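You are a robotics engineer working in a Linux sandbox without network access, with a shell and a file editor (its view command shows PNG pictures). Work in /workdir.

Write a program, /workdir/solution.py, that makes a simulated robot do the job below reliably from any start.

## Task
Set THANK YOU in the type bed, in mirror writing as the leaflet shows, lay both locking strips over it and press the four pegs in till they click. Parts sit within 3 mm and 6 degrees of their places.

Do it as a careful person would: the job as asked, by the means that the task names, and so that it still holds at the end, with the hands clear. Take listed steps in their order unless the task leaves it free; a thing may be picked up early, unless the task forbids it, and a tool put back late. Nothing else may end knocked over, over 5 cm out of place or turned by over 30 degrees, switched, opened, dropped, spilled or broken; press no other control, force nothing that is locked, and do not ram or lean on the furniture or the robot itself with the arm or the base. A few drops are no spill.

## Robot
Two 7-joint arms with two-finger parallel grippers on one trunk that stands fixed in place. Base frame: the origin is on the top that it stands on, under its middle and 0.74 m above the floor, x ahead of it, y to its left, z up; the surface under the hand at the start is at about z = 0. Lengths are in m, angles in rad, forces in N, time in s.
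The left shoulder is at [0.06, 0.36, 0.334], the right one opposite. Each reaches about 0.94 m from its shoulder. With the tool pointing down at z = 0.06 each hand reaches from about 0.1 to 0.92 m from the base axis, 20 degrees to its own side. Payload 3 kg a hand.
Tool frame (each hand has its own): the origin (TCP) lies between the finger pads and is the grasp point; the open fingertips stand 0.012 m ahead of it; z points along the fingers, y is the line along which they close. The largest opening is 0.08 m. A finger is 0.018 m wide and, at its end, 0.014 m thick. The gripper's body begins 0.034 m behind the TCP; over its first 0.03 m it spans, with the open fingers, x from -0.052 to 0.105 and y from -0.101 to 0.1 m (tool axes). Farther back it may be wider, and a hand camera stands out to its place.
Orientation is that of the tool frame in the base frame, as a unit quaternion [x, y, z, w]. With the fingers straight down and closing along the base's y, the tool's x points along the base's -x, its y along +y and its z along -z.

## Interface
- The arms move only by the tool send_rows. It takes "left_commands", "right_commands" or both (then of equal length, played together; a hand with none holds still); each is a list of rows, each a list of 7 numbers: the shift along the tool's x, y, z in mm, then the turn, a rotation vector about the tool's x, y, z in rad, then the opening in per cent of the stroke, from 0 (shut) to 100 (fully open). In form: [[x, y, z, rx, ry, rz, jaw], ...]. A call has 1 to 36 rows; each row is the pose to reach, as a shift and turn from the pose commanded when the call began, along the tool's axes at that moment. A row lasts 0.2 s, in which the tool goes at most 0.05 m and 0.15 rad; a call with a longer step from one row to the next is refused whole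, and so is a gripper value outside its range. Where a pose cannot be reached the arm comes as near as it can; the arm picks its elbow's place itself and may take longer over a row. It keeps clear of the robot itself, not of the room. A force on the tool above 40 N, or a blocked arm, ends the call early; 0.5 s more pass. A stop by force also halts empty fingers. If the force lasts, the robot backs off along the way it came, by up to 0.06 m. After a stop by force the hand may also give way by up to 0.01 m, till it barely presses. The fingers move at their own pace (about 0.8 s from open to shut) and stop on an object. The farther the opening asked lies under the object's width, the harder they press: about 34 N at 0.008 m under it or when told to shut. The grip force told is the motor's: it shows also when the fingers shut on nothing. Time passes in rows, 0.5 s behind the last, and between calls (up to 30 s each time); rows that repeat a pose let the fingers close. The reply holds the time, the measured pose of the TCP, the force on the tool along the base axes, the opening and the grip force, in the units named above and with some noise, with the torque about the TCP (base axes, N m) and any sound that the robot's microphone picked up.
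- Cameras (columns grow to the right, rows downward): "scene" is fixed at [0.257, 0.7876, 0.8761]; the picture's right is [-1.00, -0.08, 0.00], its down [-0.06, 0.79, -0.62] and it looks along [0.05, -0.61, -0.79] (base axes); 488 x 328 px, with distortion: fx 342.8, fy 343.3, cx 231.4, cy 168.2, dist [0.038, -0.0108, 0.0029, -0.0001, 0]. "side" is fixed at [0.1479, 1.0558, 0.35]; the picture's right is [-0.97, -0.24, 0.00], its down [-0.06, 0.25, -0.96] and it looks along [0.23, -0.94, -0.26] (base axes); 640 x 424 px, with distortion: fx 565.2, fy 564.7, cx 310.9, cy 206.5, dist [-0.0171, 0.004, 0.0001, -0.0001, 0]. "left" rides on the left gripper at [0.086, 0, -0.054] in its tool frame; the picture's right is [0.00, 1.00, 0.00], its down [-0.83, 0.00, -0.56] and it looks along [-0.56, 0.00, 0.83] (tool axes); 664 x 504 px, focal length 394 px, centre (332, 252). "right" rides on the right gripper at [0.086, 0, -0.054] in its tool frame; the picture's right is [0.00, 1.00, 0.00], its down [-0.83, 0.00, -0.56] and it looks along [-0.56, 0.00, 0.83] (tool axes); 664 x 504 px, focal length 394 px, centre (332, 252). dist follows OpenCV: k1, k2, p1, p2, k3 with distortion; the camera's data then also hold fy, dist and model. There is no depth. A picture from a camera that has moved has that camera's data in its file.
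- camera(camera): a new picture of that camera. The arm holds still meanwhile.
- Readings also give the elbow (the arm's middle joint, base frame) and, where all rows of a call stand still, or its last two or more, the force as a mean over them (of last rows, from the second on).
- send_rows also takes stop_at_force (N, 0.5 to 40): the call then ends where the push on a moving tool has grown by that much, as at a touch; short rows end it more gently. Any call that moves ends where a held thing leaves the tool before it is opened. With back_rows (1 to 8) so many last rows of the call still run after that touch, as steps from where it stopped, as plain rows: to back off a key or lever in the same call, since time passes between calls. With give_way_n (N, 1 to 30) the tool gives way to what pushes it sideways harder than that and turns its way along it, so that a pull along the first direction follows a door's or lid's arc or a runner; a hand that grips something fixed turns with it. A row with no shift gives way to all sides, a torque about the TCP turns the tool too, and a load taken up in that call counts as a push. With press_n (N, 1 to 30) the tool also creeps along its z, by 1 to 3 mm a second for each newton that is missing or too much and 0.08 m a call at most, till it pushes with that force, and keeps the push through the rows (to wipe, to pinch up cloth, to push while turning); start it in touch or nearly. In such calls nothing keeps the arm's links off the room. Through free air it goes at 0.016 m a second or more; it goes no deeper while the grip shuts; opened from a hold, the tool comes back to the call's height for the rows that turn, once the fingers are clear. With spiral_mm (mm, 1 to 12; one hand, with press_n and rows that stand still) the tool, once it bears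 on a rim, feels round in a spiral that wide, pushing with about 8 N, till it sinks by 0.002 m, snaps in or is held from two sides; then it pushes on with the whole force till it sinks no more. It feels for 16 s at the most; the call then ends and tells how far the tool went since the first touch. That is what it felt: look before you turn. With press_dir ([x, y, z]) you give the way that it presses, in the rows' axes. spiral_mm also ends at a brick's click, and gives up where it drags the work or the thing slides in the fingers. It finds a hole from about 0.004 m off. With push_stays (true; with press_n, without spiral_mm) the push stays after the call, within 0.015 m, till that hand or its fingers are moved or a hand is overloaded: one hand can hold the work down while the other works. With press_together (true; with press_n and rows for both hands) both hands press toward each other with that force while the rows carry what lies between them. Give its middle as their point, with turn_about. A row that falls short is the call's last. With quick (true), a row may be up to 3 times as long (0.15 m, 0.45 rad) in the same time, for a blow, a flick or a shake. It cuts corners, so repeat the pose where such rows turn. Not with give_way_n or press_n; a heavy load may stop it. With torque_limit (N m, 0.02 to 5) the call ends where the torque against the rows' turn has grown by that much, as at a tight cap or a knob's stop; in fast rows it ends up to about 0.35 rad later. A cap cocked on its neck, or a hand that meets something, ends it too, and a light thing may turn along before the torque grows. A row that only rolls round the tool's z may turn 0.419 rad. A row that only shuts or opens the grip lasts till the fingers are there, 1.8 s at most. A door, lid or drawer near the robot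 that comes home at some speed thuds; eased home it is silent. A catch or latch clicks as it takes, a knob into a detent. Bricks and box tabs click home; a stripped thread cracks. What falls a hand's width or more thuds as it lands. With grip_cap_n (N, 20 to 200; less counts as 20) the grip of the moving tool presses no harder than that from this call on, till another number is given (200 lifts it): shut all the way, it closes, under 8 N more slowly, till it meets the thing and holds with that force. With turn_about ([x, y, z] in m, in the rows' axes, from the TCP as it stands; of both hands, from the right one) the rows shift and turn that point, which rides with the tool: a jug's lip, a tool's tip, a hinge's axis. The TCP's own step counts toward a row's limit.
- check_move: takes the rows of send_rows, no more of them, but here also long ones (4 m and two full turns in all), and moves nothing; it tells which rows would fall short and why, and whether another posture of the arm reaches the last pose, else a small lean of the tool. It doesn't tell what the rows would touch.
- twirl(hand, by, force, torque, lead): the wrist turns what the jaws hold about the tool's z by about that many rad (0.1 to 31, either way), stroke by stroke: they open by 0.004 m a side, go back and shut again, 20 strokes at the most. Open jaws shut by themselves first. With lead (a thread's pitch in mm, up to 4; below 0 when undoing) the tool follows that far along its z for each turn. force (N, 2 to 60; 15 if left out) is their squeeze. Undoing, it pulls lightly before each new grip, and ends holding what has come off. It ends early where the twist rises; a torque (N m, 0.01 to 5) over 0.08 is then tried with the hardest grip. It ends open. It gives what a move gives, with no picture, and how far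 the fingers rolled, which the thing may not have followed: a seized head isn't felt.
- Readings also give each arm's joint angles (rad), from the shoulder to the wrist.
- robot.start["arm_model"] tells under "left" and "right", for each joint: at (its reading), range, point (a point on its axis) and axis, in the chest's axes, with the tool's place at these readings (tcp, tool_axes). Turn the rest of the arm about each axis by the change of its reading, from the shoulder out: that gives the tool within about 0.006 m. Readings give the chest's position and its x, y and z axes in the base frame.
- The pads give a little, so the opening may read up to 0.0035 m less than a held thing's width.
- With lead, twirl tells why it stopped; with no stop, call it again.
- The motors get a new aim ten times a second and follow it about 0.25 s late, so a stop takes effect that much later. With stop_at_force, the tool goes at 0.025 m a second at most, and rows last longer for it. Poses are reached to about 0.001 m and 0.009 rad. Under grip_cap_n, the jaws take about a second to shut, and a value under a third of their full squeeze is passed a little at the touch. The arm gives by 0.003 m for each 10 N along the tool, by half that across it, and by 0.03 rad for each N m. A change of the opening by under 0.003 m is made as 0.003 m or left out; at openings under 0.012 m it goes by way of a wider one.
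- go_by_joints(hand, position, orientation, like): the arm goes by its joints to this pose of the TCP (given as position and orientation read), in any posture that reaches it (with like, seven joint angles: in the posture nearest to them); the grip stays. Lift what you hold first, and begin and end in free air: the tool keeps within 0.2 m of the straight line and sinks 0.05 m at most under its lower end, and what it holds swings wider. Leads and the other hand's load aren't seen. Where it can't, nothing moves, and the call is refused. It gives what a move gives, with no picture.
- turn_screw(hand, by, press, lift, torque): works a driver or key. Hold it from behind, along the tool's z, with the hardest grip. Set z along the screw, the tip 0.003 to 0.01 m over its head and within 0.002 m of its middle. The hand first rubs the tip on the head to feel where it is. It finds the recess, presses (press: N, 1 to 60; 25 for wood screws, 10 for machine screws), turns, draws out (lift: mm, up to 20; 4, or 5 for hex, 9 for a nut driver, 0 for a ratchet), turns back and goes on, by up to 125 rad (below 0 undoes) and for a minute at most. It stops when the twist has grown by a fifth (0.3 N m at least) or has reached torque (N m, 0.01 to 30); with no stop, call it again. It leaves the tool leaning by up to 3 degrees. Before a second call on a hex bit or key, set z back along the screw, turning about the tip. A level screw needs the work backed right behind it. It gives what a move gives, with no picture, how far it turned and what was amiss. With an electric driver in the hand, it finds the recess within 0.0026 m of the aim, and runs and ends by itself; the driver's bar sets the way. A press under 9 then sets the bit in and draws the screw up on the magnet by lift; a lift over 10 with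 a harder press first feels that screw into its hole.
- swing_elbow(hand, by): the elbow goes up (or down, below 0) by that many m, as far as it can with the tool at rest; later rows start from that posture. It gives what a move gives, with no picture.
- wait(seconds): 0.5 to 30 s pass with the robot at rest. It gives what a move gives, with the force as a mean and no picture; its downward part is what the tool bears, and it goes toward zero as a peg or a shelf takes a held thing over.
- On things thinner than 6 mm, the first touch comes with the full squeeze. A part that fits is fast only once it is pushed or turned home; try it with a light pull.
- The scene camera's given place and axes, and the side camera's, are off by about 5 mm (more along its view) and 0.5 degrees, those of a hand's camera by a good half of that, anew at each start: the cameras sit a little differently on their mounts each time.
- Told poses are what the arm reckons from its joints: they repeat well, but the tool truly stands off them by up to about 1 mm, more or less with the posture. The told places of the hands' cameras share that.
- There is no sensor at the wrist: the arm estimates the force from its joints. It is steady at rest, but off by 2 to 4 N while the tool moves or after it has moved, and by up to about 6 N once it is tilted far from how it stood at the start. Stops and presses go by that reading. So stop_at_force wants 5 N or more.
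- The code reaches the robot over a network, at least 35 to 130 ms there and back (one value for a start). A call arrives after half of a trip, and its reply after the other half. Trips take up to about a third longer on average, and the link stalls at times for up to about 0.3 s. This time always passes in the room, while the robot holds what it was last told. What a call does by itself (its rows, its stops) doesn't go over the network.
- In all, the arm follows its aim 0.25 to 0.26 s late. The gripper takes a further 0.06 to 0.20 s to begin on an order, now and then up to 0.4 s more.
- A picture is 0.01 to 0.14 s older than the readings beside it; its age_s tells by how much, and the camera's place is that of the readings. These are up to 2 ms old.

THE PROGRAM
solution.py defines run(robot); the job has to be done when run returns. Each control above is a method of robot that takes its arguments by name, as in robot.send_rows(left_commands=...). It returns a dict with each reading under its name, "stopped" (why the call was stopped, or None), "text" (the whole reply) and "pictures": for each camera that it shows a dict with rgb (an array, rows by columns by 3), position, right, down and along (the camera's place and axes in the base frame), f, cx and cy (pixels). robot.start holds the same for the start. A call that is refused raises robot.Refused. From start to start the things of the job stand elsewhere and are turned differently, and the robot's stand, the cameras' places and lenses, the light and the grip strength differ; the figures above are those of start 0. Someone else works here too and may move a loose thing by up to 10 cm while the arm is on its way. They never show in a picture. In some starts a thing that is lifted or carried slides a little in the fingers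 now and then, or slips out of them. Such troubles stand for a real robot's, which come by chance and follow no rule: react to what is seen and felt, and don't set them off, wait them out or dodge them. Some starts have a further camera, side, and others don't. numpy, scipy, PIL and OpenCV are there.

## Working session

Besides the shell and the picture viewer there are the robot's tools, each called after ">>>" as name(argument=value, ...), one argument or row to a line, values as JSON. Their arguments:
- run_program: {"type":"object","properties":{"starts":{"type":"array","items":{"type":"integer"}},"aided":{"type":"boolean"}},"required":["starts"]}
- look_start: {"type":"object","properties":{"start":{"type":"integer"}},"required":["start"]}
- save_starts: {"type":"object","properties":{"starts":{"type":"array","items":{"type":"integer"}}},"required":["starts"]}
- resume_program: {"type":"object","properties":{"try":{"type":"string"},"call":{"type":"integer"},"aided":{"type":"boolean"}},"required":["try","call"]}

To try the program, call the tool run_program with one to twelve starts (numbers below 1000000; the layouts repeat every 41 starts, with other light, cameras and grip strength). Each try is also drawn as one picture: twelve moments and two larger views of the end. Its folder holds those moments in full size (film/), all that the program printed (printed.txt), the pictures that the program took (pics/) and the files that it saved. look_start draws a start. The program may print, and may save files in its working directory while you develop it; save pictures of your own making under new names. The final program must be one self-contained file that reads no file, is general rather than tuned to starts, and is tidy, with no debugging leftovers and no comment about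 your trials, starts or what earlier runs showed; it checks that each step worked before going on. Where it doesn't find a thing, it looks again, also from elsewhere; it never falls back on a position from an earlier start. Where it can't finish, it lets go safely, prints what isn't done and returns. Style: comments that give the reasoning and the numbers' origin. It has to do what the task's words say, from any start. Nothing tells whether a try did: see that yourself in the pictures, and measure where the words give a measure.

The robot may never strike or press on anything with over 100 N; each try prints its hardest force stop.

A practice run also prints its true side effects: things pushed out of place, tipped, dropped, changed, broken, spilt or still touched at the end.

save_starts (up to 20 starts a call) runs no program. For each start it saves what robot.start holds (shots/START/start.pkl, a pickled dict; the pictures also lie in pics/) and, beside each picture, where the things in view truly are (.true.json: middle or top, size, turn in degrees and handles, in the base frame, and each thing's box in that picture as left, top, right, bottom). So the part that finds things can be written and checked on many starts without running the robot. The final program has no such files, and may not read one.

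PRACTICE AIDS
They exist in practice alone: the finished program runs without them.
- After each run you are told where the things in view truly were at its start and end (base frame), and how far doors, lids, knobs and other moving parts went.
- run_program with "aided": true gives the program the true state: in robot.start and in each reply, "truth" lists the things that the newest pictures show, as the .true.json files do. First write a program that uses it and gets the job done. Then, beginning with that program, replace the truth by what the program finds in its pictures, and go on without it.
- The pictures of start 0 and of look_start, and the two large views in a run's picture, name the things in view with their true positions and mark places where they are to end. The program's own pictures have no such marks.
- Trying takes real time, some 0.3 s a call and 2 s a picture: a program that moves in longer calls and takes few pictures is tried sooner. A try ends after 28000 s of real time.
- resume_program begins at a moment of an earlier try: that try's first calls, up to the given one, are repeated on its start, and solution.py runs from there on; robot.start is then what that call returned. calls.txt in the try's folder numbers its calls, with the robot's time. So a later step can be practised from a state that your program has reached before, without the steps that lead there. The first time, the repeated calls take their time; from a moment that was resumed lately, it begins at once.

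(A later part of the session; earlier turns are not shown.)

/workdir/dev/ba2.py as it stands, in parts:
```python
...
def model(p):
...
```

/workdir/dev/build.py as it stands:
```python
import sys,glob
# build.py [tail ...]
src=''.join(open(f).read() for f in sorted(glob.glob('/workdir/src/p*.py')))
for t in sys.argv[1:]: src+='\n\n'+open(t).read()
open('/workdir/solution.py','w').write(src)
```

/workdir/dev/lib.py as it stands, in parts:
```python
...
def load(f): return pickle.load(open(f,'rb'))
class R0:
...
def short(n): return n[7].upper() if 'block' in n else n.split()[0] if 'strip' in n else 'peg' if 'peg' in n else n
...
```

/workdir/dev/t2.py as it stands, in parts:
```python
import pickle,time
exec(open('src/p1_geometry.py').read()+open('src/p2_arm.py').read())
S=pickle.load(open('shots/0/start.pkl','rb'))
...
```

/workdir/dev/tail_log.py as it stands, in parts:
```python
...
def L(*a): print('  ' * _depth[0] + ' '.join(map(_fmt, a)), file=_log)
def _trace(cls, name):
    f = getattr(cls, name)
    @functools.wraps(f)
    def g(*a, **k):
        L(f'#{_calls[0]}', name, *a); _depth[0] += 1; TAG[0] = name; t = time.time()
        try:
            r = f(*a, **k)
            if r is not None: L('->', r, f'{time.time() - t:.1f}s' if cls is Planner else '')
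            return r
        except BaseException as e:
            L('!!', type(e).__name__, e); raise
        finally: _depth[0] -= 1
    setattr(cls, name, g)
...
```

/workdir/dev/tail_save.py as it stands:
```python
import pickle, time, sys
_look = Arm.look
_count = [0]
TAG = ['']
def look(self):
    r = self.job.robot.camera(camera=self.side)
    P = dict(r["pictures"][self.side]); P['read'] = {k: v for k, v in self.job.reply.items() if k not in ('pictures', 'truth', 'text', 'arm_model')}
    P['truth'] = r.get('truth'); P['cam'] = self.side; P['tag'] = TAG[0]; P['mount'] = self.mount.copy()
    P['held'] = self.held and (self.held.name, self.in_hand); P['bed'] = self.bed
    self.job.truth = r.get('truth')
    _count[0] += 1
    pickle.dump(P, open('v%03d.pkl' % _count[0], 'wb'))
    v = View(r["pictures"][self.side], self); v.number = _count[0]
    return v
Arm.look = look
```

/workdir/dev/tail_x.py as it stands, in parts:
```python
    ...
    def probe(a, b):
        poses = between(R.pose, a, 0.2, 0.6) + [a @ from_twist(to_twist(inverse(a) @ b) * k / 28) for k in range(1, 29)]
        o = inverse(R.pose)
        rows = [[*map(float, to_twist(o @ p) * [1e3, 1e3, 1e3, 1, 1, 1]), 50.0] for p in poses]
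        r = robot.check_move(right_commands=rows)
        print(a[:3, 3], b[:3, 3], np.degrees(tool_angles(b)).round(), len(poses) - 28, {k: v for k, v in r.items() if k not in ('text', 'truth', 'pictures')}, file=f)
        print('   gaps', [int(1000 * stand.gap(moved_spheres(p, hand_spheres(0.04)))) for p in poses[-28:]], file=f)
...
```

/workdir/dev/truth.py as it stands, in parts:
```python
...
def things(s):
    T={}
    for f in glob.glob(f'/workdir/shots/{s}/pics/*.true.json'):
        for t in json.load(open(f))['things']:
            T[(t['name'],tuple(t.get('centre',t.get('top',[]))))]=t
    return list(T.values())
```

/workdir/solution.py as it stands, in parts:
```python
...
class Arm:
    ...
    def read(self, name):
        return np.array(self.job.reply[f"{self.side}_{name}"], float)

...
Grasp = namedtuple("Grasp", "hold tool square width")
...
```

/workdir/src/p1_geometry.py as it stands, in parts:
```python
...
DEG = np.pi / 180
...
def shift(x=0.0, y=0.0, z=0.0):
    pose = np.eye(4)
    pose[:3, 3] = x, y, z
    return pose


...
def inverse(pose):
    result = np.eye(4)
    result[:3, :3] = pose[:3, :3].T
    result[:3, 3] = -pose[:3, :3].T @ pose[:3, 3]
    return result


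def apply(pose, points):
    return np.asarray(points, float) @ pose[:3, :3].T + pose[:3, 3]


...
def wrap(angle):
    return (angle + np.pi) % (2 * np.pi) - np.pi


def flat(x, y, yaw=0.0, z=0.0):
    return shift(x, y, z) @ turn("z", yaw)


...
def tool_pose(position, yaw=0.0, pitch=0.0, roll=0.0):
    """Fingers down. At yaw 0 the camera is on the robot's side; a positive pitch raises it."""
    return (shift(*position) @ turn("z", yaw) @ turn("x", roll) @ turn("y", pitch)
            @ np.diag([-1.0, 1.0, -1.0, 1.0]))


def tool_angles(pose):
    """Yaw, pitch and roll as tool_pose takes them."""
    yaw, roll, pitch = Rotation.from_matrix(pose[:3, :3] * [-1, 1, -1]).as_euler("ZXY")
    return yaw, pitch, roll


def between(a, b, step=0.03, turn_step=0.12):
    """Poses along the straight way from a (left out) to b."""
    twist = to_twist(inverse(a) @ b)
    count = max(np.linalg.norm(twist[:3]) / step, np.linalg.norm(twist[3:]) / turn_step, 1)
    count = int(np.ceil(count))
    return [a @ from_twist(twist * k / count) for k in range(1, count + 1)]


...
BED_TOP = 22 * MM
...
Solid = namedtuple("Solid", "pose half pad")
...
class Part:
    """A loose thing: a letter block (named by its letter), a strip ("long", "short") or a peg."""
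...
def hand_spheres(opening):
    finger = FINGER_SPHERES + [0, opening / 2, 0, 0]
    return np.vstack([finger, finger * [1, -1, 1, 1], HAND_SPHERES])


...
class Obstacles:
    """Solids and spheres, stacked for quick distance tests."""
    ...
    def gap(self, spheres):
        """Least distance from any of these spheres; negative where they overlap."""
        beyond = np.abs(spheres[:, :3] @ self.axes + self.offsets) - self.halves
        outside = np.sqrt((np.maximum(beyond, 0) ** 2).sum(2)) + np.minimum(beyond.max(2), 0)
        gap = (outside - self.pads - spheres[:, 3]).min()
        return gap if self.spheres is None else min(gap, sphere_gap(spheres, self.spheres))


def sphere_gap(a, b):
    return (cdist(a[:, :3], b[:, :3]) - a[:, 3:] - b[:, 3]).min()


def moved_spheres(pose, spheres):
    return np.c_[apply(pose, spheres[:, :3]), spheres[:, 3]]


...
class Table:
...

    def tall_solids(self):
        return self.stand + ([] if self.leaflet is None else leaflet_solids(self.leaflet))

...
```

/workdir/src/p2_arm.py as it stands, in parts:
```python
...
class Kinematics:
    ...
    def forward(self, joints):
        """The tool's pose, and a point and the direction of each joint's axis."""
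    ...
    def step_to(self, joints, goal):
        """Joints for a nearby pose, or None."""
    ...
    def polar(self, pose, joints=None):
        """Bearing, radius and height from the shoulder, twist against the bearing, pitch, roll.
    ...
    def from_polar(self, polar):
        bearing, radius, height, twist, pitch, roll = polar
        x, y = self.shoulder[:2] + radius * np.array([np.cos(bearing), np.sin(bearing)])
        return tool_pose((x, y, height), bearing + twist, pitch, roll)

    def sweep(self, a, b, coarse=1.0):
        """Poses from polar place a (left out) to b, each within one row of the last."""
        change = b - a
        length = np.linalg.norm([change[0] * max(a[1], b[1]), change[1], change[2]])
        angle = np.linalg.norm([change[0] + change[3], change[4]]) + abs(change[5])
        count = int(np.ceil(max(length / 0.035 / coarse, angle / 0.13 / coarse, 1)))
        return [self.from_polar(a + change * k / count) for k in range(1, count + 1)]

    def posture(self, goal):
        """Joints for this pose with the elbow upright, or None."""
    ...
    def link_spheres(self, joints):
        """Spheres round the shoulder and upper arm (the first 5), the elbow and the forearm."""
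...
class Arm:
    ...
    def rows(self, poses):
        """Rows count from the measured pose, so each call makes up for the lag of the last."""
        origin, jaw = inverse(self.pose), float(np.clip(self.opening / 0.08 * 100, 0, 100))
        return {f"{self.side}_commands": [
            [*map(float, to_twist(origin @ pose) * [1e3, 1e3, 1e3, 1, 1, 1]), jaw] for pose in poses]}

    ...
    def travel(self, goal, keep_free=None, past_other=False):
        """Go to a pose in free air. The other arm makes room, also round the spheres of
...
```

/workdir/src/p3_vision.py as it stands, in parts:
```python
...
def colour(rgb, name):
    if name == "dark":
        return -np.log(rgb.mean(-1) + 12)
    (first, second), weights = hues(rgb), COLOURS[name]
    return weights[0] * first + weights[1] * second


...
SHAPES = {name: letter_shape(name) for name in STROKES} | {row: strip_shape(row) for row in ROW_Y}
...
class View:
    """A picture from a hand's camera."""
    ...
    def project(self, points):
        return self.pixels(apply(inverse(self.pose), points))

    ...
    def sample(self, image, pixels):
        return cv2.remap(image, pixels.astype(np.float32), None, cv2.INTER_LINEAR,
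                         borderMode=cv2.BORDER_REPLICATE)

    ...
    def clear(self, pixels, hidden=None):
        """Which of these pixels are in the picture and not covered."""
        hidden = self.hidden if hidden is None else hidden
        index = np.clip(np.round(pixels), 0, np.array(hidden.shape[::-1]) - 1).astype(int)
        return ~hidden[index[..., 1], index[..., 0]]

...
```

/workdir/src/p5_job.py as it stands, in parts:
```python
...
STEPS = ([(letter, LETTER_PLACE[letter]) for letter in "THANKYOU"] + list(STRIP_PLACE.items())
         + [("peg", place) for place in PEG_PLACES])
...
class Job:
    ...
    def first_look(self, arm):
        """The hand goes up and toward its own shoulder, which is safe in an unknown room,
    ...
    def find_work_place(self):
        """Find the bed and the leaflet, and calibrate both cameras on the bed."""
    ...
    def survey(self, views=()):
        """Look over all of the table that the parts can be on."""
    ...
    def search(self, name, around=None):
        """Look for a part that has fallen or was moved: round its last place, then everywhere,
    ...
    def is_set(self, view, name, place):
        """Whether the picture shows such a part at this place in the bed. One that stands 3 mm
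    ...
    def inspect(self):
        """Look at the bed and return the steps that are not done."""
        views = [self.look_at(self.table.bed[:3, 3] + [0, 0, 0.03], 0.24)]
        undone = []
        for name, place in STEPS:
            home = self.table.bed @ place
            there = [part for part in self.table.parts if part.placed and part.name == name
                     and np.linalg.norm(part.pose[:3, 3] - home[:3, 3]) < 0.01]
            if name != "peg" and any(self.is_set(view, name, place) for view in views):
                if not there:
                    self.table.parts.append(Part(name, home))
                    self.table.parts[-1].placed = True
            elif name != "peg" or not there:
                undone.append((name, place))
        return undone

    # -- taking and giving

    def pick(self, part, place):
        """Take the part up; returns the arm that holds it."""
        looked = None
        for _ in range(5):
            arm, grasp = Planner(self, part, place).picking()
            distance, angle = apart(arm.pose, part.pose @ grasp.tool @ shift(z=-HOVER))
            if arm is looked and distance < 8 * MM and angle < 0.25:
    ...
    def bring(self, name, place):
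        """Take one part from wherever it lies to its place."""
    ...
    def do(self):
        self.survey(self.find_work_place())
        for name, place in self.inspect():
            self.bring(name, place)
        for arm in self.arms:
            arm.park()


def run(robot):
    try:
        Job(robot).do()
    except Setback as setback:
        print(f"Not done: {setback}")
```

```bash
cd /workdir && python - <<'E'
s=open('dev/tail_log.py').read()
s=s.replace("        L(f'#{_calls[0]}', name, *a); _depth","        if cls is Job and name in ('bring', 'search', 'pick', 'set_part', 'hand_over', 'put_down', 'inspect'): _snap(a[0])\n        L(f'#{_calls[0]}', name, *a); _depth")
s=s.replace("def _trace(cls, name):","""def _snap(job):
    T = job.table; P = T.parts
    pickle.dump(dict(parts=[(p.name, p.pose, p.seen_from, p.placed) for p in P], bed=T.bed, leaflet=T.leaflet, rack=T.rack,
        arms=[(a.mount, a.bed, P.index(a.held) if a.held else None, a.grasp and tuple(a.grasp), a.in_hand, a.opening) for a in job.arms]), open(f'state{_calls[0]}.pkl', 'wb'))
def _restore(job, S):
    T = job.table; T.bed, T.leaflet, T.rack = S['bed'], S['leaflet'], S['rack']
    for n, pose, d, pl in S['parts']: T.parts.append(Part(n, pose, d)); T.parts[-1].placed = pl
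    for a, (a.mount, a.bed, h, g, a.in_hand, a.opening) in zip(job.arms, S['arms']):
        a.held = None if h is None else T.parts[h]; a.grasp = g and Grasp(*g)
def _trace(cls, name):""")
open('dev/tail_log.py','w').write(s)
open('dev/resume.py','w').write('''import sys,base64,subprocess
# resume.py try call [tails]: builds solution.py that restores the job's state of that moment
t,c=sys.argv[1:3]
b=base64.b64encode(open(f'/workdir/runs/{t}/state{c}.pkl','rb').read()).decode()
open('/tmp/tail_state.py','w').write(f"""import base64
def _fwp(self):
    _restore(self, pickle.loads(base64.b64decode('{b}')))
    Job.survey = lambda self, views=(): setattr(Job, 'survey', _survey)
_survey = Job.survey
Job.find_work_place = _fwp
_calls[0] = {c}
""")
subprocess.run(['python','/workdir/dev/build.py','/workdir/dev/tail_save.py','/workdir/dev/tail_log.py','/tmp/tail_state.py']+sys.argv[3:])
''')
s=open('src/p5_job.py').read()
s=s.replace('''        self.survey(self.find_work_place())
        for name, place in self.inspect():
            self.bring(name, place)
''','''        views = self.find_work_place()
        self.survey(views)
        for name, place in STEPS:
            if not self.table.part_at(name, place):
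                self.bring(name, place)
        print(self.inspect())
''')
a=s.index('        undone = []\n'); b=s.index('    # -- taking and giving')
s=s[:a]+'''        return [name for name, place in STEPS
                if not any(self.is_set(view, name, place) for view in views)]

'''+s[b:]
open('src/p5_job.py','w').write(s)
s=open('src/p1_geometry.py').read()
s=s.replace('''    def tall_solids(self):''','''    def part_at(self, name, place):
        """The part that has been set at this place of the bed, if any."""
        home = (self.bed @ place)[:3, 3]
        return next((part for part in self.parts if part.placed and part.name == name
                     and np.linalg.norm(part.pose[:3, 3] - home) < 0.01), None)

    def tall_solids(self):''')
open('src/p1_geometry.py','w').write(s)
E
python dev/build.py dev/tail_save.py dev/tail_log.py && python -c "exec(open('/workdir/dev/lib.py').read())"
```

```text
(no output)
```

>>> run_program(
  starts=[0,1],
)

```text
start 0: the program ran to its end; ended at 366 s after 214 calls; force stops 0; side effects: none; picture: runs/015_start0/film.png
truly, at the start (base frame, m): letter t block middle [0.382, 0.247, 0.019], turned -94.0 degrees; letter h block middle [0.29, -0.015, 0.019], turned 174.0 degrees; letter a block middle [0.429, 0.376, 0.019], turned 89.0 degrees; letter n block middle [0.449, -0.023, 0.019], turned 23.0 degrees; letter k block middle [0.141, 0.199, 0.019], turned -81.0 degrees; long locking strip middle [0.33, 0.424, 0.004], turned 95.0 degrees; letter y block middle [0.264, -0.176, 0.019], turned -162.0 degrees; letter o block middle [0.187, 0.322, 0.019], turned -32.0 degrees; letter u block middle [0.08, 0.042, 0.019], turned 19.0 degrees; short locking strip middle [0.417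, 0.127, 0.004], turned -38.0 degrees; locking peg middle [0.452, 0.255, 0.009], turned 30.0 degrees; locking peg middle [0.341, 0.222, 0.009], turned 92.0 degrees; locking peg middle [0.077, -0.214, 0.009], turned 158.0 degrees; locking peg middle [0.515, -0.07, 0.009], turned -60.0 degrees; leaflet middle [0.605, 0.252, 0.133], turned -91.0 degrees; carton of blank cards middle [0.64, -0.47, 0.035], turned -83.0 degrees
truly, at the end (base frame, m): letter t block middle [0.289, 0.09, 0.031], turned -90.0 degrees; letter h block middle [0.289, 0.12, 0.031], turned 90.0 degrees; letter a block middle [0.289, 0.15, 0.031], turned -90.0 degrees; letter n block middle [0.289, 0.18, 0.031], turned 90.0 degrees; letter k block middle [0.289, 0.21, 0.031], turned -90.0 degrees; long locking strip middle [0.33, 0.424, 0.004], turned 95.0 degrees; letter y block middle [0.231, 0.12, 0.031], turned -90.0 degrees; letter o block middle [0.187, 0.322, 0.019], turned -32.0 degrees; letter u block middle [0.08, 0.042, 0.019], turned 19.0 degrees; short locking strip middle [0.417, 0.127, 0.004], turned -38.0 degrees; locking peg middle [0.452, 0.255, 0.009], turned 30.0 degrees; locking peg middle [0.341, 0.222, 0.009], turned 92.0 degrees; locking peg middle [0.515, -0.07, 0.009], turned -60.0 degrees; letter l block middle [0.23, -0.095, 0.019], turned -110.0 degrees; letter e block middle [0.235, 0.46, 0.019], turned -75.0 degrees; leaflet middle [0.605, 0.252, 0.133], turned -91.0 degrees
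Not done: block O is not in its place (no hand can get at block O)

start 1: the program ran to its end; ended at 316 s after 174 calls; force stops 0; side effects: none; picture: runs/015_start1/film.png
truly, at the start (base frame, m): letter t block middle [0.357, 0.51, 0.019], turned 55.0 degrees; letter h block middle [0.111, 0.145, 0.019], turned -180.0 degrees; letter a block middle [0.388, 0.418, 0.019], turned 142.0 degrees; letter n block middle [0.558, -0.049, 0.019], turned -138.0 degrees; letter k block middle [0.216, 0.454, 0.019], turned -12.0 degrees; long locking strip middle [0.494, 0.471, 0.004], turned 85.0 degrees; letter y block middle [0.331, 0.024, 0.019], turned -163.0 degrees; letter o block middle [0.34, 0.363, 0.019], turned 156.0 degrees; letter u block middle [0.194, -0.099, 0.019], turned 133.0 degrees; short locking strip middle [0.464, 0.259, 0.004], turned -58.0 degrees; locking peg middle [0.38, 0.073, 0.009], turned -140.0 degrees; locking peg middle [0.189, 0.139, 0.009], turned -129.0 degrees; locking peg middle [0.193, -0.174, 0.009], turned -130.0 degrees; locking peg middle [0.097, -0.064, 0.009], turned -177.0 degrees; leaflet middle [0.664, 0.2, 0.133], turned -90.0 degrees; letter e block middle [0.285, 0.51, 0.019], turned -75.0 degrees
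truly, at the end (base frame, m): letter t block middle [0.339, 0.14, 0.031], turned -89.0 degrees; letter h block middle [0.339, 0.17, 0.031], turned -90.0 degrees; letter a block middle [0.339, 0.2, 0.031], turned -90.0 degrees; letter n block middle [0.339, 0.23, 0.031], turned -90.0 degrees; letter k block middle [0.189, 0.26, 0.019], turned -45.0 degrees; long locking strip middle [0.494, 0.471, 0.004], turned 85.0 degrees; letter y block middle [0.331, 0.024, 0.019], turned -163.0 degrees; letter o block middle [0.34, 0.363, 0.019], turned 156.0 degrees; letter u block middle [0.194, -0.099, 0.019], turned 133.0 degrees; short locking strip middle [0.464, 0.259, 0.004], turned -58.0 degrees; locking peg middle [0.38, 0.073, 0.009], turned -140.0 degrees; locking peg middle [0.189, 0.139, 0.009], turned -129.0 degrees; locking peg middle [0.193, -0.174, 0.009], turned -130.0 degrees; locking peg middle [0.097, -0.064, 0.009], turned -177.0 degrees; letter e block middle [0.285, 0.51, 0.019], turned -75.0 degrees; letter l block middle [0.28, -0.045, 0.019], turned -110.0 degrees
Not done: block K is not in its place (the right hand did not get there: it fell short)
```

```bash
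cd /workdir; f(){ grep -vE "fit \(|picking $|-> True|send_rows .*stop_at_force': (8|10)\} .*w[0-9.]*  $" $1 | cut -c1-190; }; f runs/015_start0/log.txt | awk '/bring  Y/{p=1} p' | head -60; echo; f runs/015_start1/log.txt | awk '/bring  K/{p=1} p' | head -50
```

```text
#149 bring  Y <[ 30. -29.  12.] [-0.  0.  0.]>
  #149 pick  Y<[ 263.5 -176.3    0. ] [-162.6    0.     0. ]> <[ 30. -29.  12.] [-0.  0.  0.]>
      -> (left, Grasp(top w20 <[ 0.  0. 30.] [ 90.   0. 180.]>)) 0.1s
    #150 t242.4 go_by_joints left {} [329.3 550.  419.7] F [-0.2 -2.1 -1.1] w31.3  
    #150 park right array
    #155 measure  view34 Y<[ 263.5 -176.3    0. ] [-162.6    0.     0. ]>
      -> (right, Grasp(top w24 <[ 0.  0. 30.] [ 180.    0. -180.]>)) 0.0s
    #155 park left array
    #159 measure  view35 Y<[ 279.3 -109.5    0. ] [-147.2    0.     0. ]>
      -> (right, Grasp(top w24 <[ 0.  0. 30.] [ 180.    0. -180.]>)) 0.0s
    #161 measure  view36 Y<[283.9 -84.9   0. ] [-151.    0.    0.]>
      -> (right, Grasp(top w24 <[ 0.  0. 30.] [ 180.    0. -180.]>)) 0.0s
    #162 check every row is in reach
    #165 grip right Y<[283.7 -84.5   0. ] [-151.1    0.     0. ]> Grasp(top w24 <[ 0.  0. 30.] [ 180.    0. -180.]>) <[ 0.1  0.2 30.1] [-179.8    0.1 -179.9]>
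    -> right 
  #167 set_part  right <[ 30. -29.  12.] [-0.  0.  0.]>
    #168 t281.5 send_rows right {} [270.5  20.4  87.3] F [-1.5  0.3  1.6] w0.0 stopped in row 5 (right hand): the held thing left the tool 
    !! Lost block Y slipped out of the right hand
  #169 search  Y [0.3 0.  0.1]
    #169 park right array
      #170 t285.4 go_by_joints right {} [270.   20.8 127.2] F [-1.4 -0.1  0.5] w0.0  
    #176 t299.7 go_by_joints left {} [309.5 -44.4 205.1] F [ 1.5 -3.2 -0.3] w31.3  
    search_pose (37, 38, 39, 40, 41) Y [306.1 263.2] Fit(<[278.2 -26.8  -0.5] [-134.    -0.5    2.3]> 0.81 446) 1.7s
    -> Y<[278.2 -26.8  -0.5] [-134.    -0.5    2.3]> 
  #189 pick  Y<[278.2 -26.8  -0.5] [-134.    -0.5    2.3]> <[ 30. -29.  12.] [-0.  0.  0.]>
      -> (right, Grasp(top w24 <[ 0.  0. 30.] [ 180.    0. -180.]>)) 0.0s
    #190 t331.2 go_by_joints right {} [ 331.7 -548.5  419.4] F [-3.  -0.1  2.3] w0.0  
    #190 park left array
    #195 measure  view43 Y<[278.2 -26.8  -0.5] [-134.    -0.5    2.3]>
      -> (right, Grasp(top w24 <[ 0.  0. 30.] [ 180.    0. -180.]>)) 0.0s
    #196 check every row is in reach
    #201 grip right Y<[276.1 -29.7   0. ] [-134.8    0.     0. ]> Grasp(top w24 <[ 0.  0. 30.] [ 180.    0. -180.]>) <[-0.1 -0.3 30.6] [-179.7   -0.1 -179.5]>
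    -> right 
  #203 set_part  right <[ 30. -29.  12.] [-0.  0.  0.]>
       in hand off grasp [-0.9  0.4  1.   0.2 -0.6  0.1]
       in hand off grasp [-0.9  0.3  1.3  0.3 -0.5  0.1]
    #211 t364.0 send_rows right {'press_n': 10, 'spiral_mm': 4} [231.2 118.8  42.4] F [-0.9  0.3  0.8] w23.3 stopped in row 5 (right hand): it sank and bears again, or is held from two sides
    #214 is_set  view46 Y <[ 30. -29.  12.] [-0.  0.  0.]>
#214 bring  O <[  0. -29.  12.] [-0.  0.  0.]>
  #214 pick  O<[187.3 320.7   0. ] [-30.1   0.    0. ]> <[  0. -29.  12.] [-0.  0.  0.]>
      !! Setback no hand can get at block O
    !! Setback no hand can get at block O
  #214 pick  O<[187.3 320.7   0. ] [-30.1   0.    0. ]> <[  0. -29.  12.] [-0.  0.  0.]>
      !! Setback no hand can get at block O
    !! Setback no hand can get at block O
  #214 pick  O<[187.3 320.7   0. ] [-30.1   0.    0. ]> <[  0. -29.  12.] [-0.  0.  0.]>
      !! Setback no hand can get at block O
    !! Setback no hand can get at block O
  #214 pick  O<[187.3 320.7   0. ] [-30.1   0.    0. ]> <[  0. -29.  12.] [-0.  0.  0.]>
      !! Setback no hand can get at block O
    !! Setback no hand can get at block O
  #214 pick  O<[187.3 320.7   0. ] [-30.1   0.    0. ]> <[  0. -29.  12.] [-0.  0.  0.]>
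      !! Setback no hand can get at block O
    !! Setback no hand can get at block O
  #214 pick  O<[187.3 320.7   0. ] [-30.1   0.    0. ]> <[  0. -29.  12.] [-0.  0.  0.]>
      !! Setback no hand can get at block O
    !! Setback no hand can get at block O
  #214 pick  O<[187.3 320.7   0. ] [-30.1   0.    0. ]> <[  0. -29.  12.] [-0.  0.  0.]>
      !! Setback no hand can get at block O
    !! Setback no hand can get at block O

#144 bring  K <[-60.  29.  12.] [-0.  0.  0.]>
  #144 pick  K<[216.4 453.3   0. ] [-11.5   0.    0. ]> <[-60.  29.  12.] [-0.  0.  0.]>
      -> (left, Grasp(top w24 <[ 0.   0.  32.9] [  -0.    0. -138.]>)) 0.1s
    #145 t260.0 go_by_joints left {} [329.3 549.3 420.8] F [-1.1 -0.7 -0.7] w31.4  
    #147 measure  view32 K<[216.4 453.3   0. ] [-11.5   0.    0. ]>
      -> (left, Grasp(top w24 <[ 0.   0.  32.9] [  -0.    0. -138.]>)) 0.1s
    #148 check every row is in reach
    #153 grip left K<[215.7 452.7   0. ] [-11.8   0.    0. ]> Grasp(top w24 <[ 0.   0.  32.9] [  -0.    0. -138.]>) <[-21.8  -0.   25. ] [ -0.1  -0.1 138.1]>
    -> left 
  #155 put_down  left <[-60.  29.  12.] [-0.  0.  0.]>
    #155 resting  left
      -> <[187.4 260.3   0. ] [-45.   0.   0.]> 3.9s
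    #155 park right array
       in hand off grasp [ 1.6 -1.  -0.1 -0.5  0.5 -0.3]
    #161 t293.3 send_rows left {'stop_at_force': 6} [189.  259.6  33.2] F [ 0.1 -1.   0.9] w23.7 stopped in row 6 (left hand): the force on the tool changed by as much as was asked; the comm
  #163 pick  K<[187.4 260.3   0. ] [-45.   0.   0.]> <[-60.  29.  12.] [-0.  0.  0.]>
      -> (right, Grasp(top w24 <[ 0.  0. 30.] [ 180.    0. -180.]>)) 0.0s
    #163 park left array
    !! Setback the right hand did not get there: it fell short
  #166 pick  K<[187.4 260.3   0. ] [-45.   0.   0.]> <[-60.  29.  12.] [-0.  0.  0.]>
      -> (right, Grasp(top w24 <[ 0.  0. 30.] [ 180.    0. -180.]>)) 0.0s
    !! Setback the right hand did not get there: it fell short
  #167 pick  K<[187.4 260.3   0. ] [-45.   0.   0.]> <[-60.  29.  12.] [-0.  0.  0.]>
      -> (right, Grasp(top w24 <[ 0.  0. 30.] [ 180.    0. -180.]>)) 0.0s
    !! Setback the right hand did not get there: it fell short
  #168 pick  K<[187.4 260.3   0. ] [-45.   0.   0.]> <[-60.  29.  12.] [-0.  0.  0.]>
      -> (right, Grasp(top w24 <[ 0.  0. 30.] [ 180.    0. -180.]>)) 0.0s
    !! Setback the right hand did not get there: it fell short
  #169 pick  K<[187.4 260.3   0. ] [-45.   0.   0.]> <[-60.  29.  12.] [-0.  0.  0.]>
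      -> (right, Grasp(top w24 <[ 0.  0. 30.] [ 180.    0. -180.]>)) 0.0s
    !! Setback the right hand did not get there: it fell short
  #170 pick  K<[187.4 260.3   0. ] [-45.   0.   0.]> <[-60.  29.  12.] [-0.  0.  0.]>
      -> (right, Grasp(top w24 <[ 0.  0. 30.] [ 180.    0. -180.]>)) 0.0s
    !! Setback the right hand did not get there: it fell short
  #171 pick  K<[187.4 260.3   0. ] [-45.   0.   0.]> <[-60.  29.  12.] [-0.  0.  0.]>
      -> (right, Grasp(top w24 <[ 0.  0. 30.] [ 180.    0. -180.]>)) 0.0s
    !! Setback the right hand did not get there: it fell short
  #172 pick  K<[187.4 260.3   0. ] [-45.   0.   0.]> <[-60.  29.  12.] [-0.  0.  0.]>
      -> (right, Grasp(top w24 <[ 0.  0. 30.] [ 180.    0. -180.]>)) 0.0s
    !! Setback the right hand did not get there: it fell short
  #173 pick  K<[187.4 260.3   0. ] [-45.   0.   0.]> <[-60.  29.  12.] [-0.  0.  0.]>
      -> (right, Grasp(top w24 <[ 0.  0. 30.] [ 180.    0. -180.]>)) 0.0s
    !! Setback the right hand did not get there: it fell short
  !! Setback block K is not in its place (the right hand did not get there: it fell short)
END calls 174
```

```bash
cd /workdir && cat > dev/tail_probe.py <<'E'
import pickle,re
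def run(robot):
    job = Job(robot); L, R = job.arms
    job.table.leaflet = flat(0.664, 0.2, -90 * DEG) @ shift(y=-0.0965)
    for arm in job.arms: job.first_look(arm)
    rnd = np.random.default_rng(1); out = []
    for actor, other in ((R, L), (L, R)):
        other.travel(other.model.from_polar([other.outward * 70 * DEG, 0.33, 0.42, 0, 0, 0]), past_other=True)
        actor.travel(tool_pose((0.36, 0.0, 0.2), -actor.outward * 0.8), past_other=True)
        n = 0
        while n < 330:
            ped = (other if rnd.random() < 0.6 else actor).model.shoulder
            b = rnd.uniform(-115, 70) * DEG * np.sign(ped[1]); z = rnd.choice([0.014, 0.03, 0.03, 0.08])
            yaw = rnd.uniform(-np.pi, np.pi); pitch = rnd.choice([0, 0, 0, -15, -30, 15, 30, 45]) * DEG
            poses = [tool_pose((*(ped[:2] + r * np.array([np.cos(b), np.sin(b)])), z), yaw, pitch) for r in np.arange(0.27, 0.1, -0.007)]
            Q = [actor.model.posture(p) for p in poses[::6]]
            if Q[0] is None or Q[2] is None: continue
            lead = actor.model.sweep(actor.model.polar(actor.pose, actor.joints), actor.model.polar(poses[0]), coarse=1)
            lead = lead[::-int(np.ceil(len(lead) / 10))][::-1]
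            try: r = robot.check_move(**actor.rows(lead + poses))
            except robot.Refused: continue
            n += 1
            out.append((actor.side, actor.joints, other.joints, lead, poses, r.get(actor.side + ' hand would fall short')))
        actor.travel(actor.model.from_polar([actor.outward * 70 * DEG, 0.33, 0.42, 0, 0, 0]), past_other=True)
    pickle.dump(out, open('probe.pkl', 'wb'))
E
python dev/build.py dev/tail_probe.py
cat > dev/beds.py <<'E'
exec(open('dev/lib.py').read())
sys.path.insert(0,'dev'); from truth import things
class FA:
    mount=np.eye(4); pose=shift(z=-5); width=0.08
    def fingers(s): return []
out={}
for s in range(41):
    job=Job(R0(s)); P=job.robot.start['pictures']
    V=[View(P[a.side],a) for a in job.arms]+[View(P[c],FA()) for c in ('scene','side') if c in P]
    T=things(s); lf=[t for t in T if t['name']=='leaflet']
    pts=np.array([t['centre'] for t in T if t['name']!='leaflet'])
    C=[flat(x,y,-np.pi/2) for x in (0.26,0.31) for y in np.arange(-0.1,0.26,0.05)] if s!=19 else [flat(0.288,0.13,-135*DEG)]
    grid=np.array([(x,y,BED_TOP) for x in np.linspace(-.1,.1,12) for y in np.linspace(-.055,.055,7)])
    def sc(b):
        if (abs(apply(inverse(b),pts)[:,:2])<[0.12,0.072]).all(1).any(): return -1e9
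        t=0
        for v in V:
            px=v.project(apply(b,grid)); c=v.sample(v.rgb,px[None])[0]; ok=v.clear(px)
            t+=(ok*(((colour(c,'wood')<0.1)&(c.mean(1)<130))*1.0-2*(colour(c,'wood')>0.2))).sum()
        return t
    S=[sc(b) for b in C]; b=C[int(np.argmax(S))]
    leaf=flat(*lf[0]['centre'][:2],lf[0]['yaw']*DEG)@shift(y=-0.0965) if lf else b@shift(y=0.25)
    out[s]=(b,leaf)
    print(s,b[:2,3],np.sort(S)[::-1][:2].clip(-99,999),[(inverse(b)@shift(*t['centre']))[:2,3].round(2) for t in T if 'carton' in t['name']],end=' | ')
pickle.dump(out,open('dev/beds.pkl','wb'))
E
python dev/beds.py
```

```text
0 [0.26 0.2 ] [7. 0.] [array([0.67, 0.38])] | 1 [0.31 0.2 ] [ 69. -99.] [] | 2 [0.26 0.05] [123.  41.] [] | 3 [0.26 0.15] [ 92. -99.] [] | 4 [0.31 0.2 ] [132.  59.] [] | 5 [0.31 0.1 ] [97. 30.] [array([0.62, 0.38])] | 6 [ 0.31 -0.05] [124. -99.] [] | 7 [0.31 0.1 ] [84.  7.] [] | 8 [0.31 0.05] [40. 15.] [] | 9 [0.31 0.  ] [40. 24.] [] | 10 [0.26 0.15] [ 45. -51.] [] | 11 [0.31 0.1 ] [104.  52.] [array([0.62, 0.38])] | 12 [0.31 0.1 ] [49. -3.] [] | 13 [ 0.31 -0.05] [ 37. -48.] [] | 14 [0.31 0.1 ] [55. 20.] [] | 15 [0.31 0.1 ] [ 77. -20.] [array([0.62, 0.38])] | 16 [0.31 0.1 ] [100.  51.] [] | 17 [0.31 0.1 ] [43. -2.] [] | 18 [0.31 0.2 ] [138.  66.] [] | 19 [0.288 0.13 ] [39.] [] | 20 [0.31 0.1 ] [ 46. -26.] [] | 21 [0.26 0.  ] [111.   5.] [array([0.62, 0.38])] | 22 [0.31 0.2 ] [110.  75.] [] | 23 [0.31 0.1 ] [127.  92.] [array([0.62, 0.38])] | 24 [0.26 0.1 ] [53. 14.] [] | 25 [0.31 0.05] [-39. -87.] [] | 26 [0.31 0.  ] [ 72. -22.] [] | 27 [0.31 0.05] [ 50. -19.] [array([0.62, 0.38])] | 28 [0.31 0.  ] [86. 40.] [] | 29 [0.31 0.1 ] [ 63. -99.] [] | 30 [0.31 0.1 ] [ 43. -47.] [] | 31 [0.31 0.  ] [126. -60.] [] | 32 [ 0.31 -0.05] [134.  45.] [] | 33 [0.31 0.  ]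 [121.  39.] [] | 34 [0.26 0.  ] [ 66. -18.] [array([0.62, 0.38])] | 35 [0.26 0.05] [75. 48.] [] | 36 [0.31 0.2 ] [82. -2.] [] | 37 [0.31 0.  ] [ 47. -99.] [] | 38 [ 0.31 -0.05] [78. 29.] [] | 39 [0.31 0.25] [ 0. -3.] [] | 40 [0.31 0.1 ] [86. 44.] [] | 
```

>>> run_program(
  starts=[1],
)

```text
start 1: the program ran to its end; ended at 148 s after 676 calls; force stops 0; side effects: none; picture: runs/016_start1/film.png
truly, at the start (base frame, m): letter t block middle [0.357, 0.51, 0.019], turned 55.0 degrees; letter h block middle [0.111, 0.145, 0.019], turned -180.0 degrees; letter a block middle [0.388, 0.418, 0.019], turned 142.0 degrees; letter n block middle [0.558, -0.049, 0.019], turned -138.0 degrees; letter k block middle [0.216, 0.454, 0.019], turned -12.0 degrees; long locking strip middle [0.494, 0.471, 0.004], turned 85.0 degrees; letter y block middle [0.331, 0.024, 0.019], turned -163.0 degrees; letter o block middle [0.34, 0.363, 0.019], turned 156.0 degrees; letter u block middle [0.194, -0.099, 0.019], turned 133.0 degrees; short locking strip middle [0.464, 0.259, 0.004], turned -58.0 degrees; locking peg middle [0.38, 0.073, 0.009], turned -140.0 degrees; locking peg middle [0.189, 0.139, 0.009], turned -129.0 degrees; locking peg middle [0.193, -0.174, 0.009], turned -130.0 degrees; locking peg middle [0.097, -0.064, 0.009], turned -177.0 degrees; leaflet middle [0.664, 0.2, 0.133], turned -90.0 degrees; letter e block middle [0.285, 0.51, 0.019], turned -75.0 degrees
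truly, at the end (base frame, m): letter t block middle [0.357, 0.51, 0.019], turned 55.0 degrees; letter h block middle [0.111, 0.145, 0.019], turned -180.0 degrees; letter a block middle [0.388, 0.418, 0.019], turned 142.0 degrees; letter n block middle [0.558, -0.049, 0.019], turned -138.0 degrees; letter k block middle [0.216, 0.454, 0.019], turned -12.0 degrees; long locking strip middle [0.494, 0.471, 0.004], turned 85.0 degrees; letter y block middle [0.331, 0.024, 0.019], turned -163.0 degrees; letter o block middle [0.34, 0.363, 0.019], turned 156.0 degrees; letter u block middle [0.194, -0.099, 0.019], turned 133.0 degrees; short locking strip middle [0.464, 0.259, 0.004], turned -58.0 degrees; locking peg middle [0.38, 0.073, 0.009], turned -140.0 degrees; locking peg middle [0.189, 0.139, 0.009], turned -129.0 degrees; locking peg middle [0.193, -0.174, 0.009], turned -130.0 degrees; locking peg middle [0.097, -0.064, 0.009], turned -177.0 degrees; letter e block middle [0.285, 0.51, 0.019], turned -75.0 degrees
```

```bash
cd /workdir && cat > dev/pr.py <<'E'
exec(open('dev/lib.py').read())
import re,collections
D=load('runs/016_start1/probe.pkl'); job=Job(R0(1)); A={a.side:a for a in job.arms}
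S=[];c=collections.Counter()
for side,q,qo,lead,poses,msg in D:
    m=A[side].model; Q=[]
    allp=lead+poses; cur=m.forward(q)[0]
    for p in allp:
        for x in between(cur,p,0.04,0.15):
            q=q if q is None else m.step_to(q,x)
        cur=p; Q.append(q)
    if msg is None: c['ok']+=1; S.append((side,poses[-1],Q[-1],qo,'ok',0)); continue
    g=re.search(r'\(row (\d+): ([^;]*); short by ([\d.]+) m and ([\d.]+)',msg)
    k=int(g[1])-1; why=g[2]; c[why,k<=len(lead)]+=1
    if k>len(lead) and Q[k] is not None:
        f=min(1,float(g[3])/0.007); p=allp[k].copy(); p[:3,3]+=f*(allp[k-1][:3,3]-p[:3,3])
        S.append((side,p,m.step_to(Q[k],p),qo,why,float(g[3])))
print(c); pickle.dump(S,open('/tmp/S.pkl','wb'))
for side,p,q,qo,why,sh in [s for s in S if 'meet' in s[4]][::9]:
    ped=np.array([0.06,0.36*np.sign(p[1,3])]); own=(side=='left')==(p[1,3]>0)
    d=p[:2,3]-ped; b=np.arctan2(d[1],d[0]); yaw,pitch,_=tool_angles(p)
    hs=moved_spheres(p,hand_spheres(0.08)); g=np.linalg.norm(hs[:,:2]-ped,axis=1)-hs[:,3]; k=g.argmin()
    ls=A[side].model.link_spheres(q)[5:]
    print(side[0],'own' if own else 'oth',why[-10:],f'r{np.linalg.norm(d)*1000:.0f} b{b/DEG*np.sign(ped[1]):.0f} z{p[2,3]*1000:.0f} yaw{wrap(yaw-b)/DEG:.0f} pit{pitch/DEG:.0f} | axis gap {g[k]*1000:.0f} at',(hand_spheres(0.08)[k]*1000).round(),'links',round(1000*(np.linalg.norm(ls[:,:2]-ped,axis=1)-0.06).min()),sh)
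E
python dev/pr.py
```

```text
Counter({("the arm would meet the robot's body", False): 317, ("the arm would meet the robot's body", True): 186, ('the arm would meet the other arm', False): 103, ('the arm would meet the other arm', True): 31, ('joint 4, 7 at its end (1 is at the shoulder)', False): 8, ('joint 4 at its end (1 is at the shoulder)', False): 6, ('joint 7 at its end (1 is at the shoulder)', True): 6, ('the arm is stretched', True): 1, ('joint 4, 6 at its end (1 is at the shoulder)', False): 1, ('joint 6, 7 at its end (1 is at the shoulder)', False): 1})
r oth bot's body r165 b-37 z30 yaw4 pit30 | axis gap 97 at [ 93.   0. -66.  20.] links 127 0.007
r oth  other arm r204 b-43 z30 yaw81 pit30 | axis gap 108 at [ 11.  92. -44.  10.] links 119 0.004
r oth  other arm r212 b2 z80 yaw61 pit-15 | axis gap 107 at [   0.   80. -100.   23.] links 90 0.005
r oth bot's body r197 b-85 z14 yaw-65 pit0 | axis gap 102 at [ 11. -92. -44.  10.] links 220 0.004
r oth bot's body r196 b-64 z80 yaw-118 pit0 | axis gap 104 at [-11. -92. -44.  10.] links 207 0.003
r oth bot's body r192 b-75 z30 yaw-60 pit0 | axis gap 103 at [ 11. -92. -44.  10.] links 221 0.006
r oth  other arm r232 b-62 z30 yaw119 pit45 | axis gap 107 at [   0.   80. -100.   23.] links 99 0.004
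r oth bot's body r157 b-81 z80 yaw154 pit0 | axis gap 103 at [-47.  14. -50.   6.] links 185 0.006
r oth bot's body r186 b-32 z14 yaw-124 pit0 | axis gap 102 at [-11. -92. -44.  10.] links 147 0.01
r oth bot's body r204 b-81 z30 yaw-74 pit0 | axis gap 103 at [ 11. -92. -44.  10.] links 231 0.004
r oth bot's body r204 b-68 z80 yaw102 pit0 | axis gap 102 at [-11.  92. -44.  10.] links 212 0.004
r own bot's body r155 b41 z14 yaw120 pit-30 | axis gap 89 at [-11.  92. -44.  10.] links 93 0.004
r oth  other arm r193 b-33 z80 yaw81 pit45 | axis gap 102 at [ 11.  92. -44.  10.] links 124 0.007
r oth bot's body r165 b-0 z30 yaw-57 pit30 | axis gap 102 at [ 11. -92. -44.  10.] links 80 0.007
r oth bot's body r156 b-81 z80 yaw148 pit0 | axis gap 103 at [-47.  14. -50.   6.] links 184 0.005
r oth bot's body r164 b-87 z80 yaw-124 pit-30 | axis gap 103 at [-11. -92. -44.  10.] links 153 0.006
r oth bot's body r270 b-65 z14 yaw-158 pit45 | axis gap 74 at [   0.    0. -255.   48.] links 138 0.008
r oth bot's body r186 b-58 z80 yaw56 pit0 | axis gap 102 at [ 11.  92. -44.  10.] links 176 0.008
r oth bot's body r204 b-22 z30 yaw60 pit-15 | axis gap 100 at [   0.   80. -100.   23.] links 143 0.004
r oth  other arm r242 b-36 z30 yaw145 pit45 | axis gap 91 at [   0.    0. -255.   48.] links 38 0.007
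r oth bot's body r199 b-75 z30 yaw111 pit0 | axis gap 102 at [-11.  92. -44.  10.] links 221 0.006
r oth  other arm r158 b-53 z30 yaw155 pit0 | axis gap 104 at [-47.  14. -50.   6.] links 152 0.008
r oth bot's body r148 b-64 z14 yaw-139 pit-15 | axis gap 102 at [-11. -92. -44.  10.] links 160 0.004
r oth bot's body r155 b-60 z30 yaw142 pit0 | axis gap 100 at [  0.  80. -66.  23.] links 161 0.004
l oth bot's body r218 b-0 z14 yaw-70 pit-30 | axis gap 104 at [   0.  -80. -100.   23.] links 217 0.004
l oth  other arm r193 b-21 z14 yaw148 pit15 | axis gap 93 at [   0.    0. -255.   48.] links 164 0.007
l oth bot's body r185 b-0 z30 yaw-111 pit-30 | axis gap 102 at [-11. -92. -44.  10.] links 208 0.006
l own bot's body r137 b-35 z30 yaw-7 pit45 | axis gap 98 at [ 93.   0. -66.  20.] links 99 0.009
l own bot's body r179 b49 z14 yaw-64 pit15 | axis gap 95 at [ 11. -92. -44.  10.] links 98 0.01
l oth bot's body r206 b-61 z30 yaw101 pit0 | axis gap 104 at [-11.  92. -44.  10.] links 235 0.006
l oth bot's body r225 b-51 z30 yaw147 pit30 | axis gap 90 at [   0.    0. -255.   48.] links 151 0.004
l oth bot's body r144 b-40 z80 yaw-161 pit-15 | axis gap 103 at [-47. -14. -50.   6.] links 206 0.01
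l oth bot's body r158 b-57 z14 yaw-171 pit0 | axis gap 104 at [-47. -14. -50.   6.] links 185 0.008
l oth bot's body r137 b-22 z14 yaw-18 pit45 | axis gap 99 at [ 93.   0. -66.  20.] links 202 0.01
l oth bot's body r197 b-68 z30 yaw118 pit0 | axis gap 106 at [-11.  92. -44.  10.] links 222 0.004
l oth  other arm r228 b-0 z30 yaw-20 pit-30 | axis gap 69 at [   0.    0. -255.   48.] links 138 0.009
l oth bot's body r158 b-45 z14 yaw-176 pit0 | axis gap 105 at [-47. -14. -50.   6.] links 176 0.007
l oth  other arm r191 b-23 z80 yaw-172 pit0 | axis gap 137 at [-47. -14. -50.   6.] links 177 0.005
l oth  other arm r214 b11 z30 yaw152 pit30 | axis gap 69 at [   0.    0. -255.   48.] links 132 0.007
l oth bot's body r189 b-46 z30 yaw-21 pit15 | axis gap 104 at [ 93.   0. -66.  20.] links 221 0.003
l oth bot's body r232 b-95 z30 yaw-125 pit45 | axis gap 103 at [   0.  -80. -100.   23.] links 189 0.004
l oth bot's body r165 b-31 z30 yaw-4 pit30 | axis gap 98 at [ 93.   0. -66.  20.] links 209 0.007
l oth bot's body r206 b-56 z80 yaw-78 pit0 | axis gap 104 at [ 11. -92. -44.  10.] links 225 0.006
l own bot's body r130 b35 z30 yaw9 pit45 | axis gap 91 at [ 93.   0. -66.  20.] links 93 0.008
l oth  other arm r267 b0 z80 yaw-177 pit15 | axis gap 153 at [   0.    0. -255.   48.] links 157 0.004
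l oth bot's body r190 b-70 z30 yaw-111 pit-15 | axis gap 100 at [-11. -92. -44.  10.] links 194 0.004
l oth bot's body r241 b-12 z30 yaw134 pit45 | axis gap 111 at [   0.   80. -100.   23.] links 174 0.006
```

```bash
cd /workdir && cat > dev/pr2.py <<'E'
exec(open('dev/lib.py').read())
sys.path.insert(0,'dev'); from truth import things
S=load('/tmp/S.pkl'); job=Job(R0(1)); A={a.side:a for a in job.arms}
rows=[]
for side,p,q,qo,why,sh in S:
    if 'meet' not in why or q is None: continue
    a=A[side]; o=a.other; own=(side=='left')==(p[1,3]>0); ped=(a if own else o).model.shoulder
    hs=moved_spheres(p,hand_spheres(0.08)); ls=a.model.link_spheres(q)[5:]
    col=lambda sp,h:Obstacles([Solid(shift(ped[0],ped[1],h/2),np.array([0,0,h/2]),0)]).gap(sp)
    os_=o.model.link_spheres(qo)
    rows.append((own,'body' in why,col(hs[:-5],0.14),col(hs[:-5],0.33),col(hs[-5:],0.33),col(ls,0.33),sphere_gap(hs,os_[:2]),sphere_gap(ls,os_[:2]),sphere_gap(np.vstack([hs,ls]),os_[2:]),Obstacles(job.table.stand[:3]).gap(np.vstack([hs,ls]))))
R=np.array(rows,float); R[:,2:]*=1000
for own in (0,1):
  for body in (1,0):
    r=R[(R[:,0]==own)&(R[:,1]==body)]
    if not len(r): continue
    print('own',own,'body',body,len(r),'low hand col pct',np.percentile(r[:,3],[0,5,25,50,75,95]).round())
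    u=r[r[:,3]>109]; print(' unexplained: hand14 hand33 wrist links | hand-barrel links-barrel rest mast'); print(u[::max(1,len(u)//14),2:].round().astype(int).tolist())
near=[]
for s in range(41):
    for t in things(s):
        if short(t['name']) in SHAPES and short(t['name']) not in 'EL':
            c=np.array(t['centre']); d=c[:2]-[0.06,0.36*np.sign(c[1])]; r=np.linalg.norm(d)
            if r<0.17: near.append((round(r*1000),s,short(t['name']),round(np.degrees(np.arctan2(d[1],d[0]))*np.sign(c[1]))))
print(sorted(near))
E
python dev/pr2.py
```

```text
own 0 body 1 256 low hand col pct [ 91.  98. 101. 103. 104. 118.]
 unexplained: hand14 hand33 wrist links | hand-barrel links-barrel rest mast
[[140, 140, 62, 151, 19, 67, 69, 85], [115, 115, 117, 195, 54, 115, 72, 40], [115, 115, 103, 128, 89, 79, 69, 20], [122, 122, 79, 159, 28, 70, 58, 76], [114, 114, 112, 137, 111, 89, 82, 11], [121, 121, 79, 144, 54, 59, 95, 75], [158, 158, 74, 138, 81, 79, 87, 41], [112, 112, 122, 175, 23, 109, 72, 85], [110, 110, 102, 156, 48, 102, 98, 61], [143, 143, 80, 139, 82, 76, 93, 46], [110, 110, 75, 87, 4, 36, 72, 96], [116, 116, 138, 133, 65, 93, 48, 16], [128, 128, 52, 139, 16, 79, 45, 63], [155, 155, 211, 175, 177, 97, 111, -20], [110, 110, 75, 110, 7, 26, 101, 175], [141, 141, 70, 143, 40, 35, 96, 139], [122, 122, 90, 151, 37, 45, 63, 87], [124, 124, 61, 137, 15, 32, 50, 98], [110, 110, 130, 160, 65, 62, 32, 64], [123, 123, 70, 154, 6, 66, 86, 173], [142, 142, 53, 113, -3, 44, 92, 176], [141, 141, 57, 102, 2, 35, 99, 165], [111, 111, 125, 175, 68, 65, 125, 160], [111, 111, 72, 158, 8, 78, 51, 64]]
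own 0 body 0 103 low hand col pct [ 64. 102. 108. 118. 137. 175.]
 unexplained: hand14 hand33 wrist links | hand-barrel links-barrel rest mast
[[130, 130, 159, 105, 55, -16, 58, 165], [124, 124, 128, 172, 20, 96, 52, 88], [115, 115, 171, 107, 57, 13, 85, 121], [137, 137, 144, 139, 16, 45, 76, 159], [141, 141, 172, 99, 45, -14, 65, 131], [141, 141, 52, 141, 27, 80, 42, 42], [111, 111, 109, 143, 7, 79, 76, 85], [149, 149, 69, 150, 13, 69, 6, 49], [131, 127, 116, 201, 16, 93, 87, 195], [119, 117, 114, 196, 11, 97, 93, 188], [124, 124, 165, 148, 47, 49, 139, 164], [118, 118, 69, 132, -12, 66, 85, 186], [122, 122, 178, 173, 50, 52, 130, 197], [142, 142, 106, 183, 1, 88, 76, 157], [111, 111, 180, 245, 112, 122, 170, 181]]
own 1 body 1 61 low hand col pct [ 67.  85.  93.  98. 102. 105.]
 unexplained: hand14 hand33 wrist links | hand-barrel links-barrel rest mast
[[118, 118, 164, 109, 674, 571, 393, 319], [140, 140, 182, 124, 579, 569, 411, 273]]
[(118, 38, 'U', -55), (126, 18, 'O', 6), (127, 40, 'H', -67), (133, 0, 'O', -17), (133, 39, 'O', -24), (136, 39, 'K', -58), (139, 35, 'H', -15), (141, 16, 'A', -9), (143, 2, 'A', -71), (144, 22, 'K', -44), (144, 22, 'O', 34), (147, 0, 'peg', -83), (150, 28, 'A', -55), (151, 4, 'K', -22), (152, 7, 'long', -84), (154, 21, 'A', 3), (156, 33, 'U', -76), (157, 30, 'T', -34), (162, 14, 'K', -79), (162, 15, 'U', -62), (164, 11, 'T', -35), (164, 38, 'H', 1)]
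```

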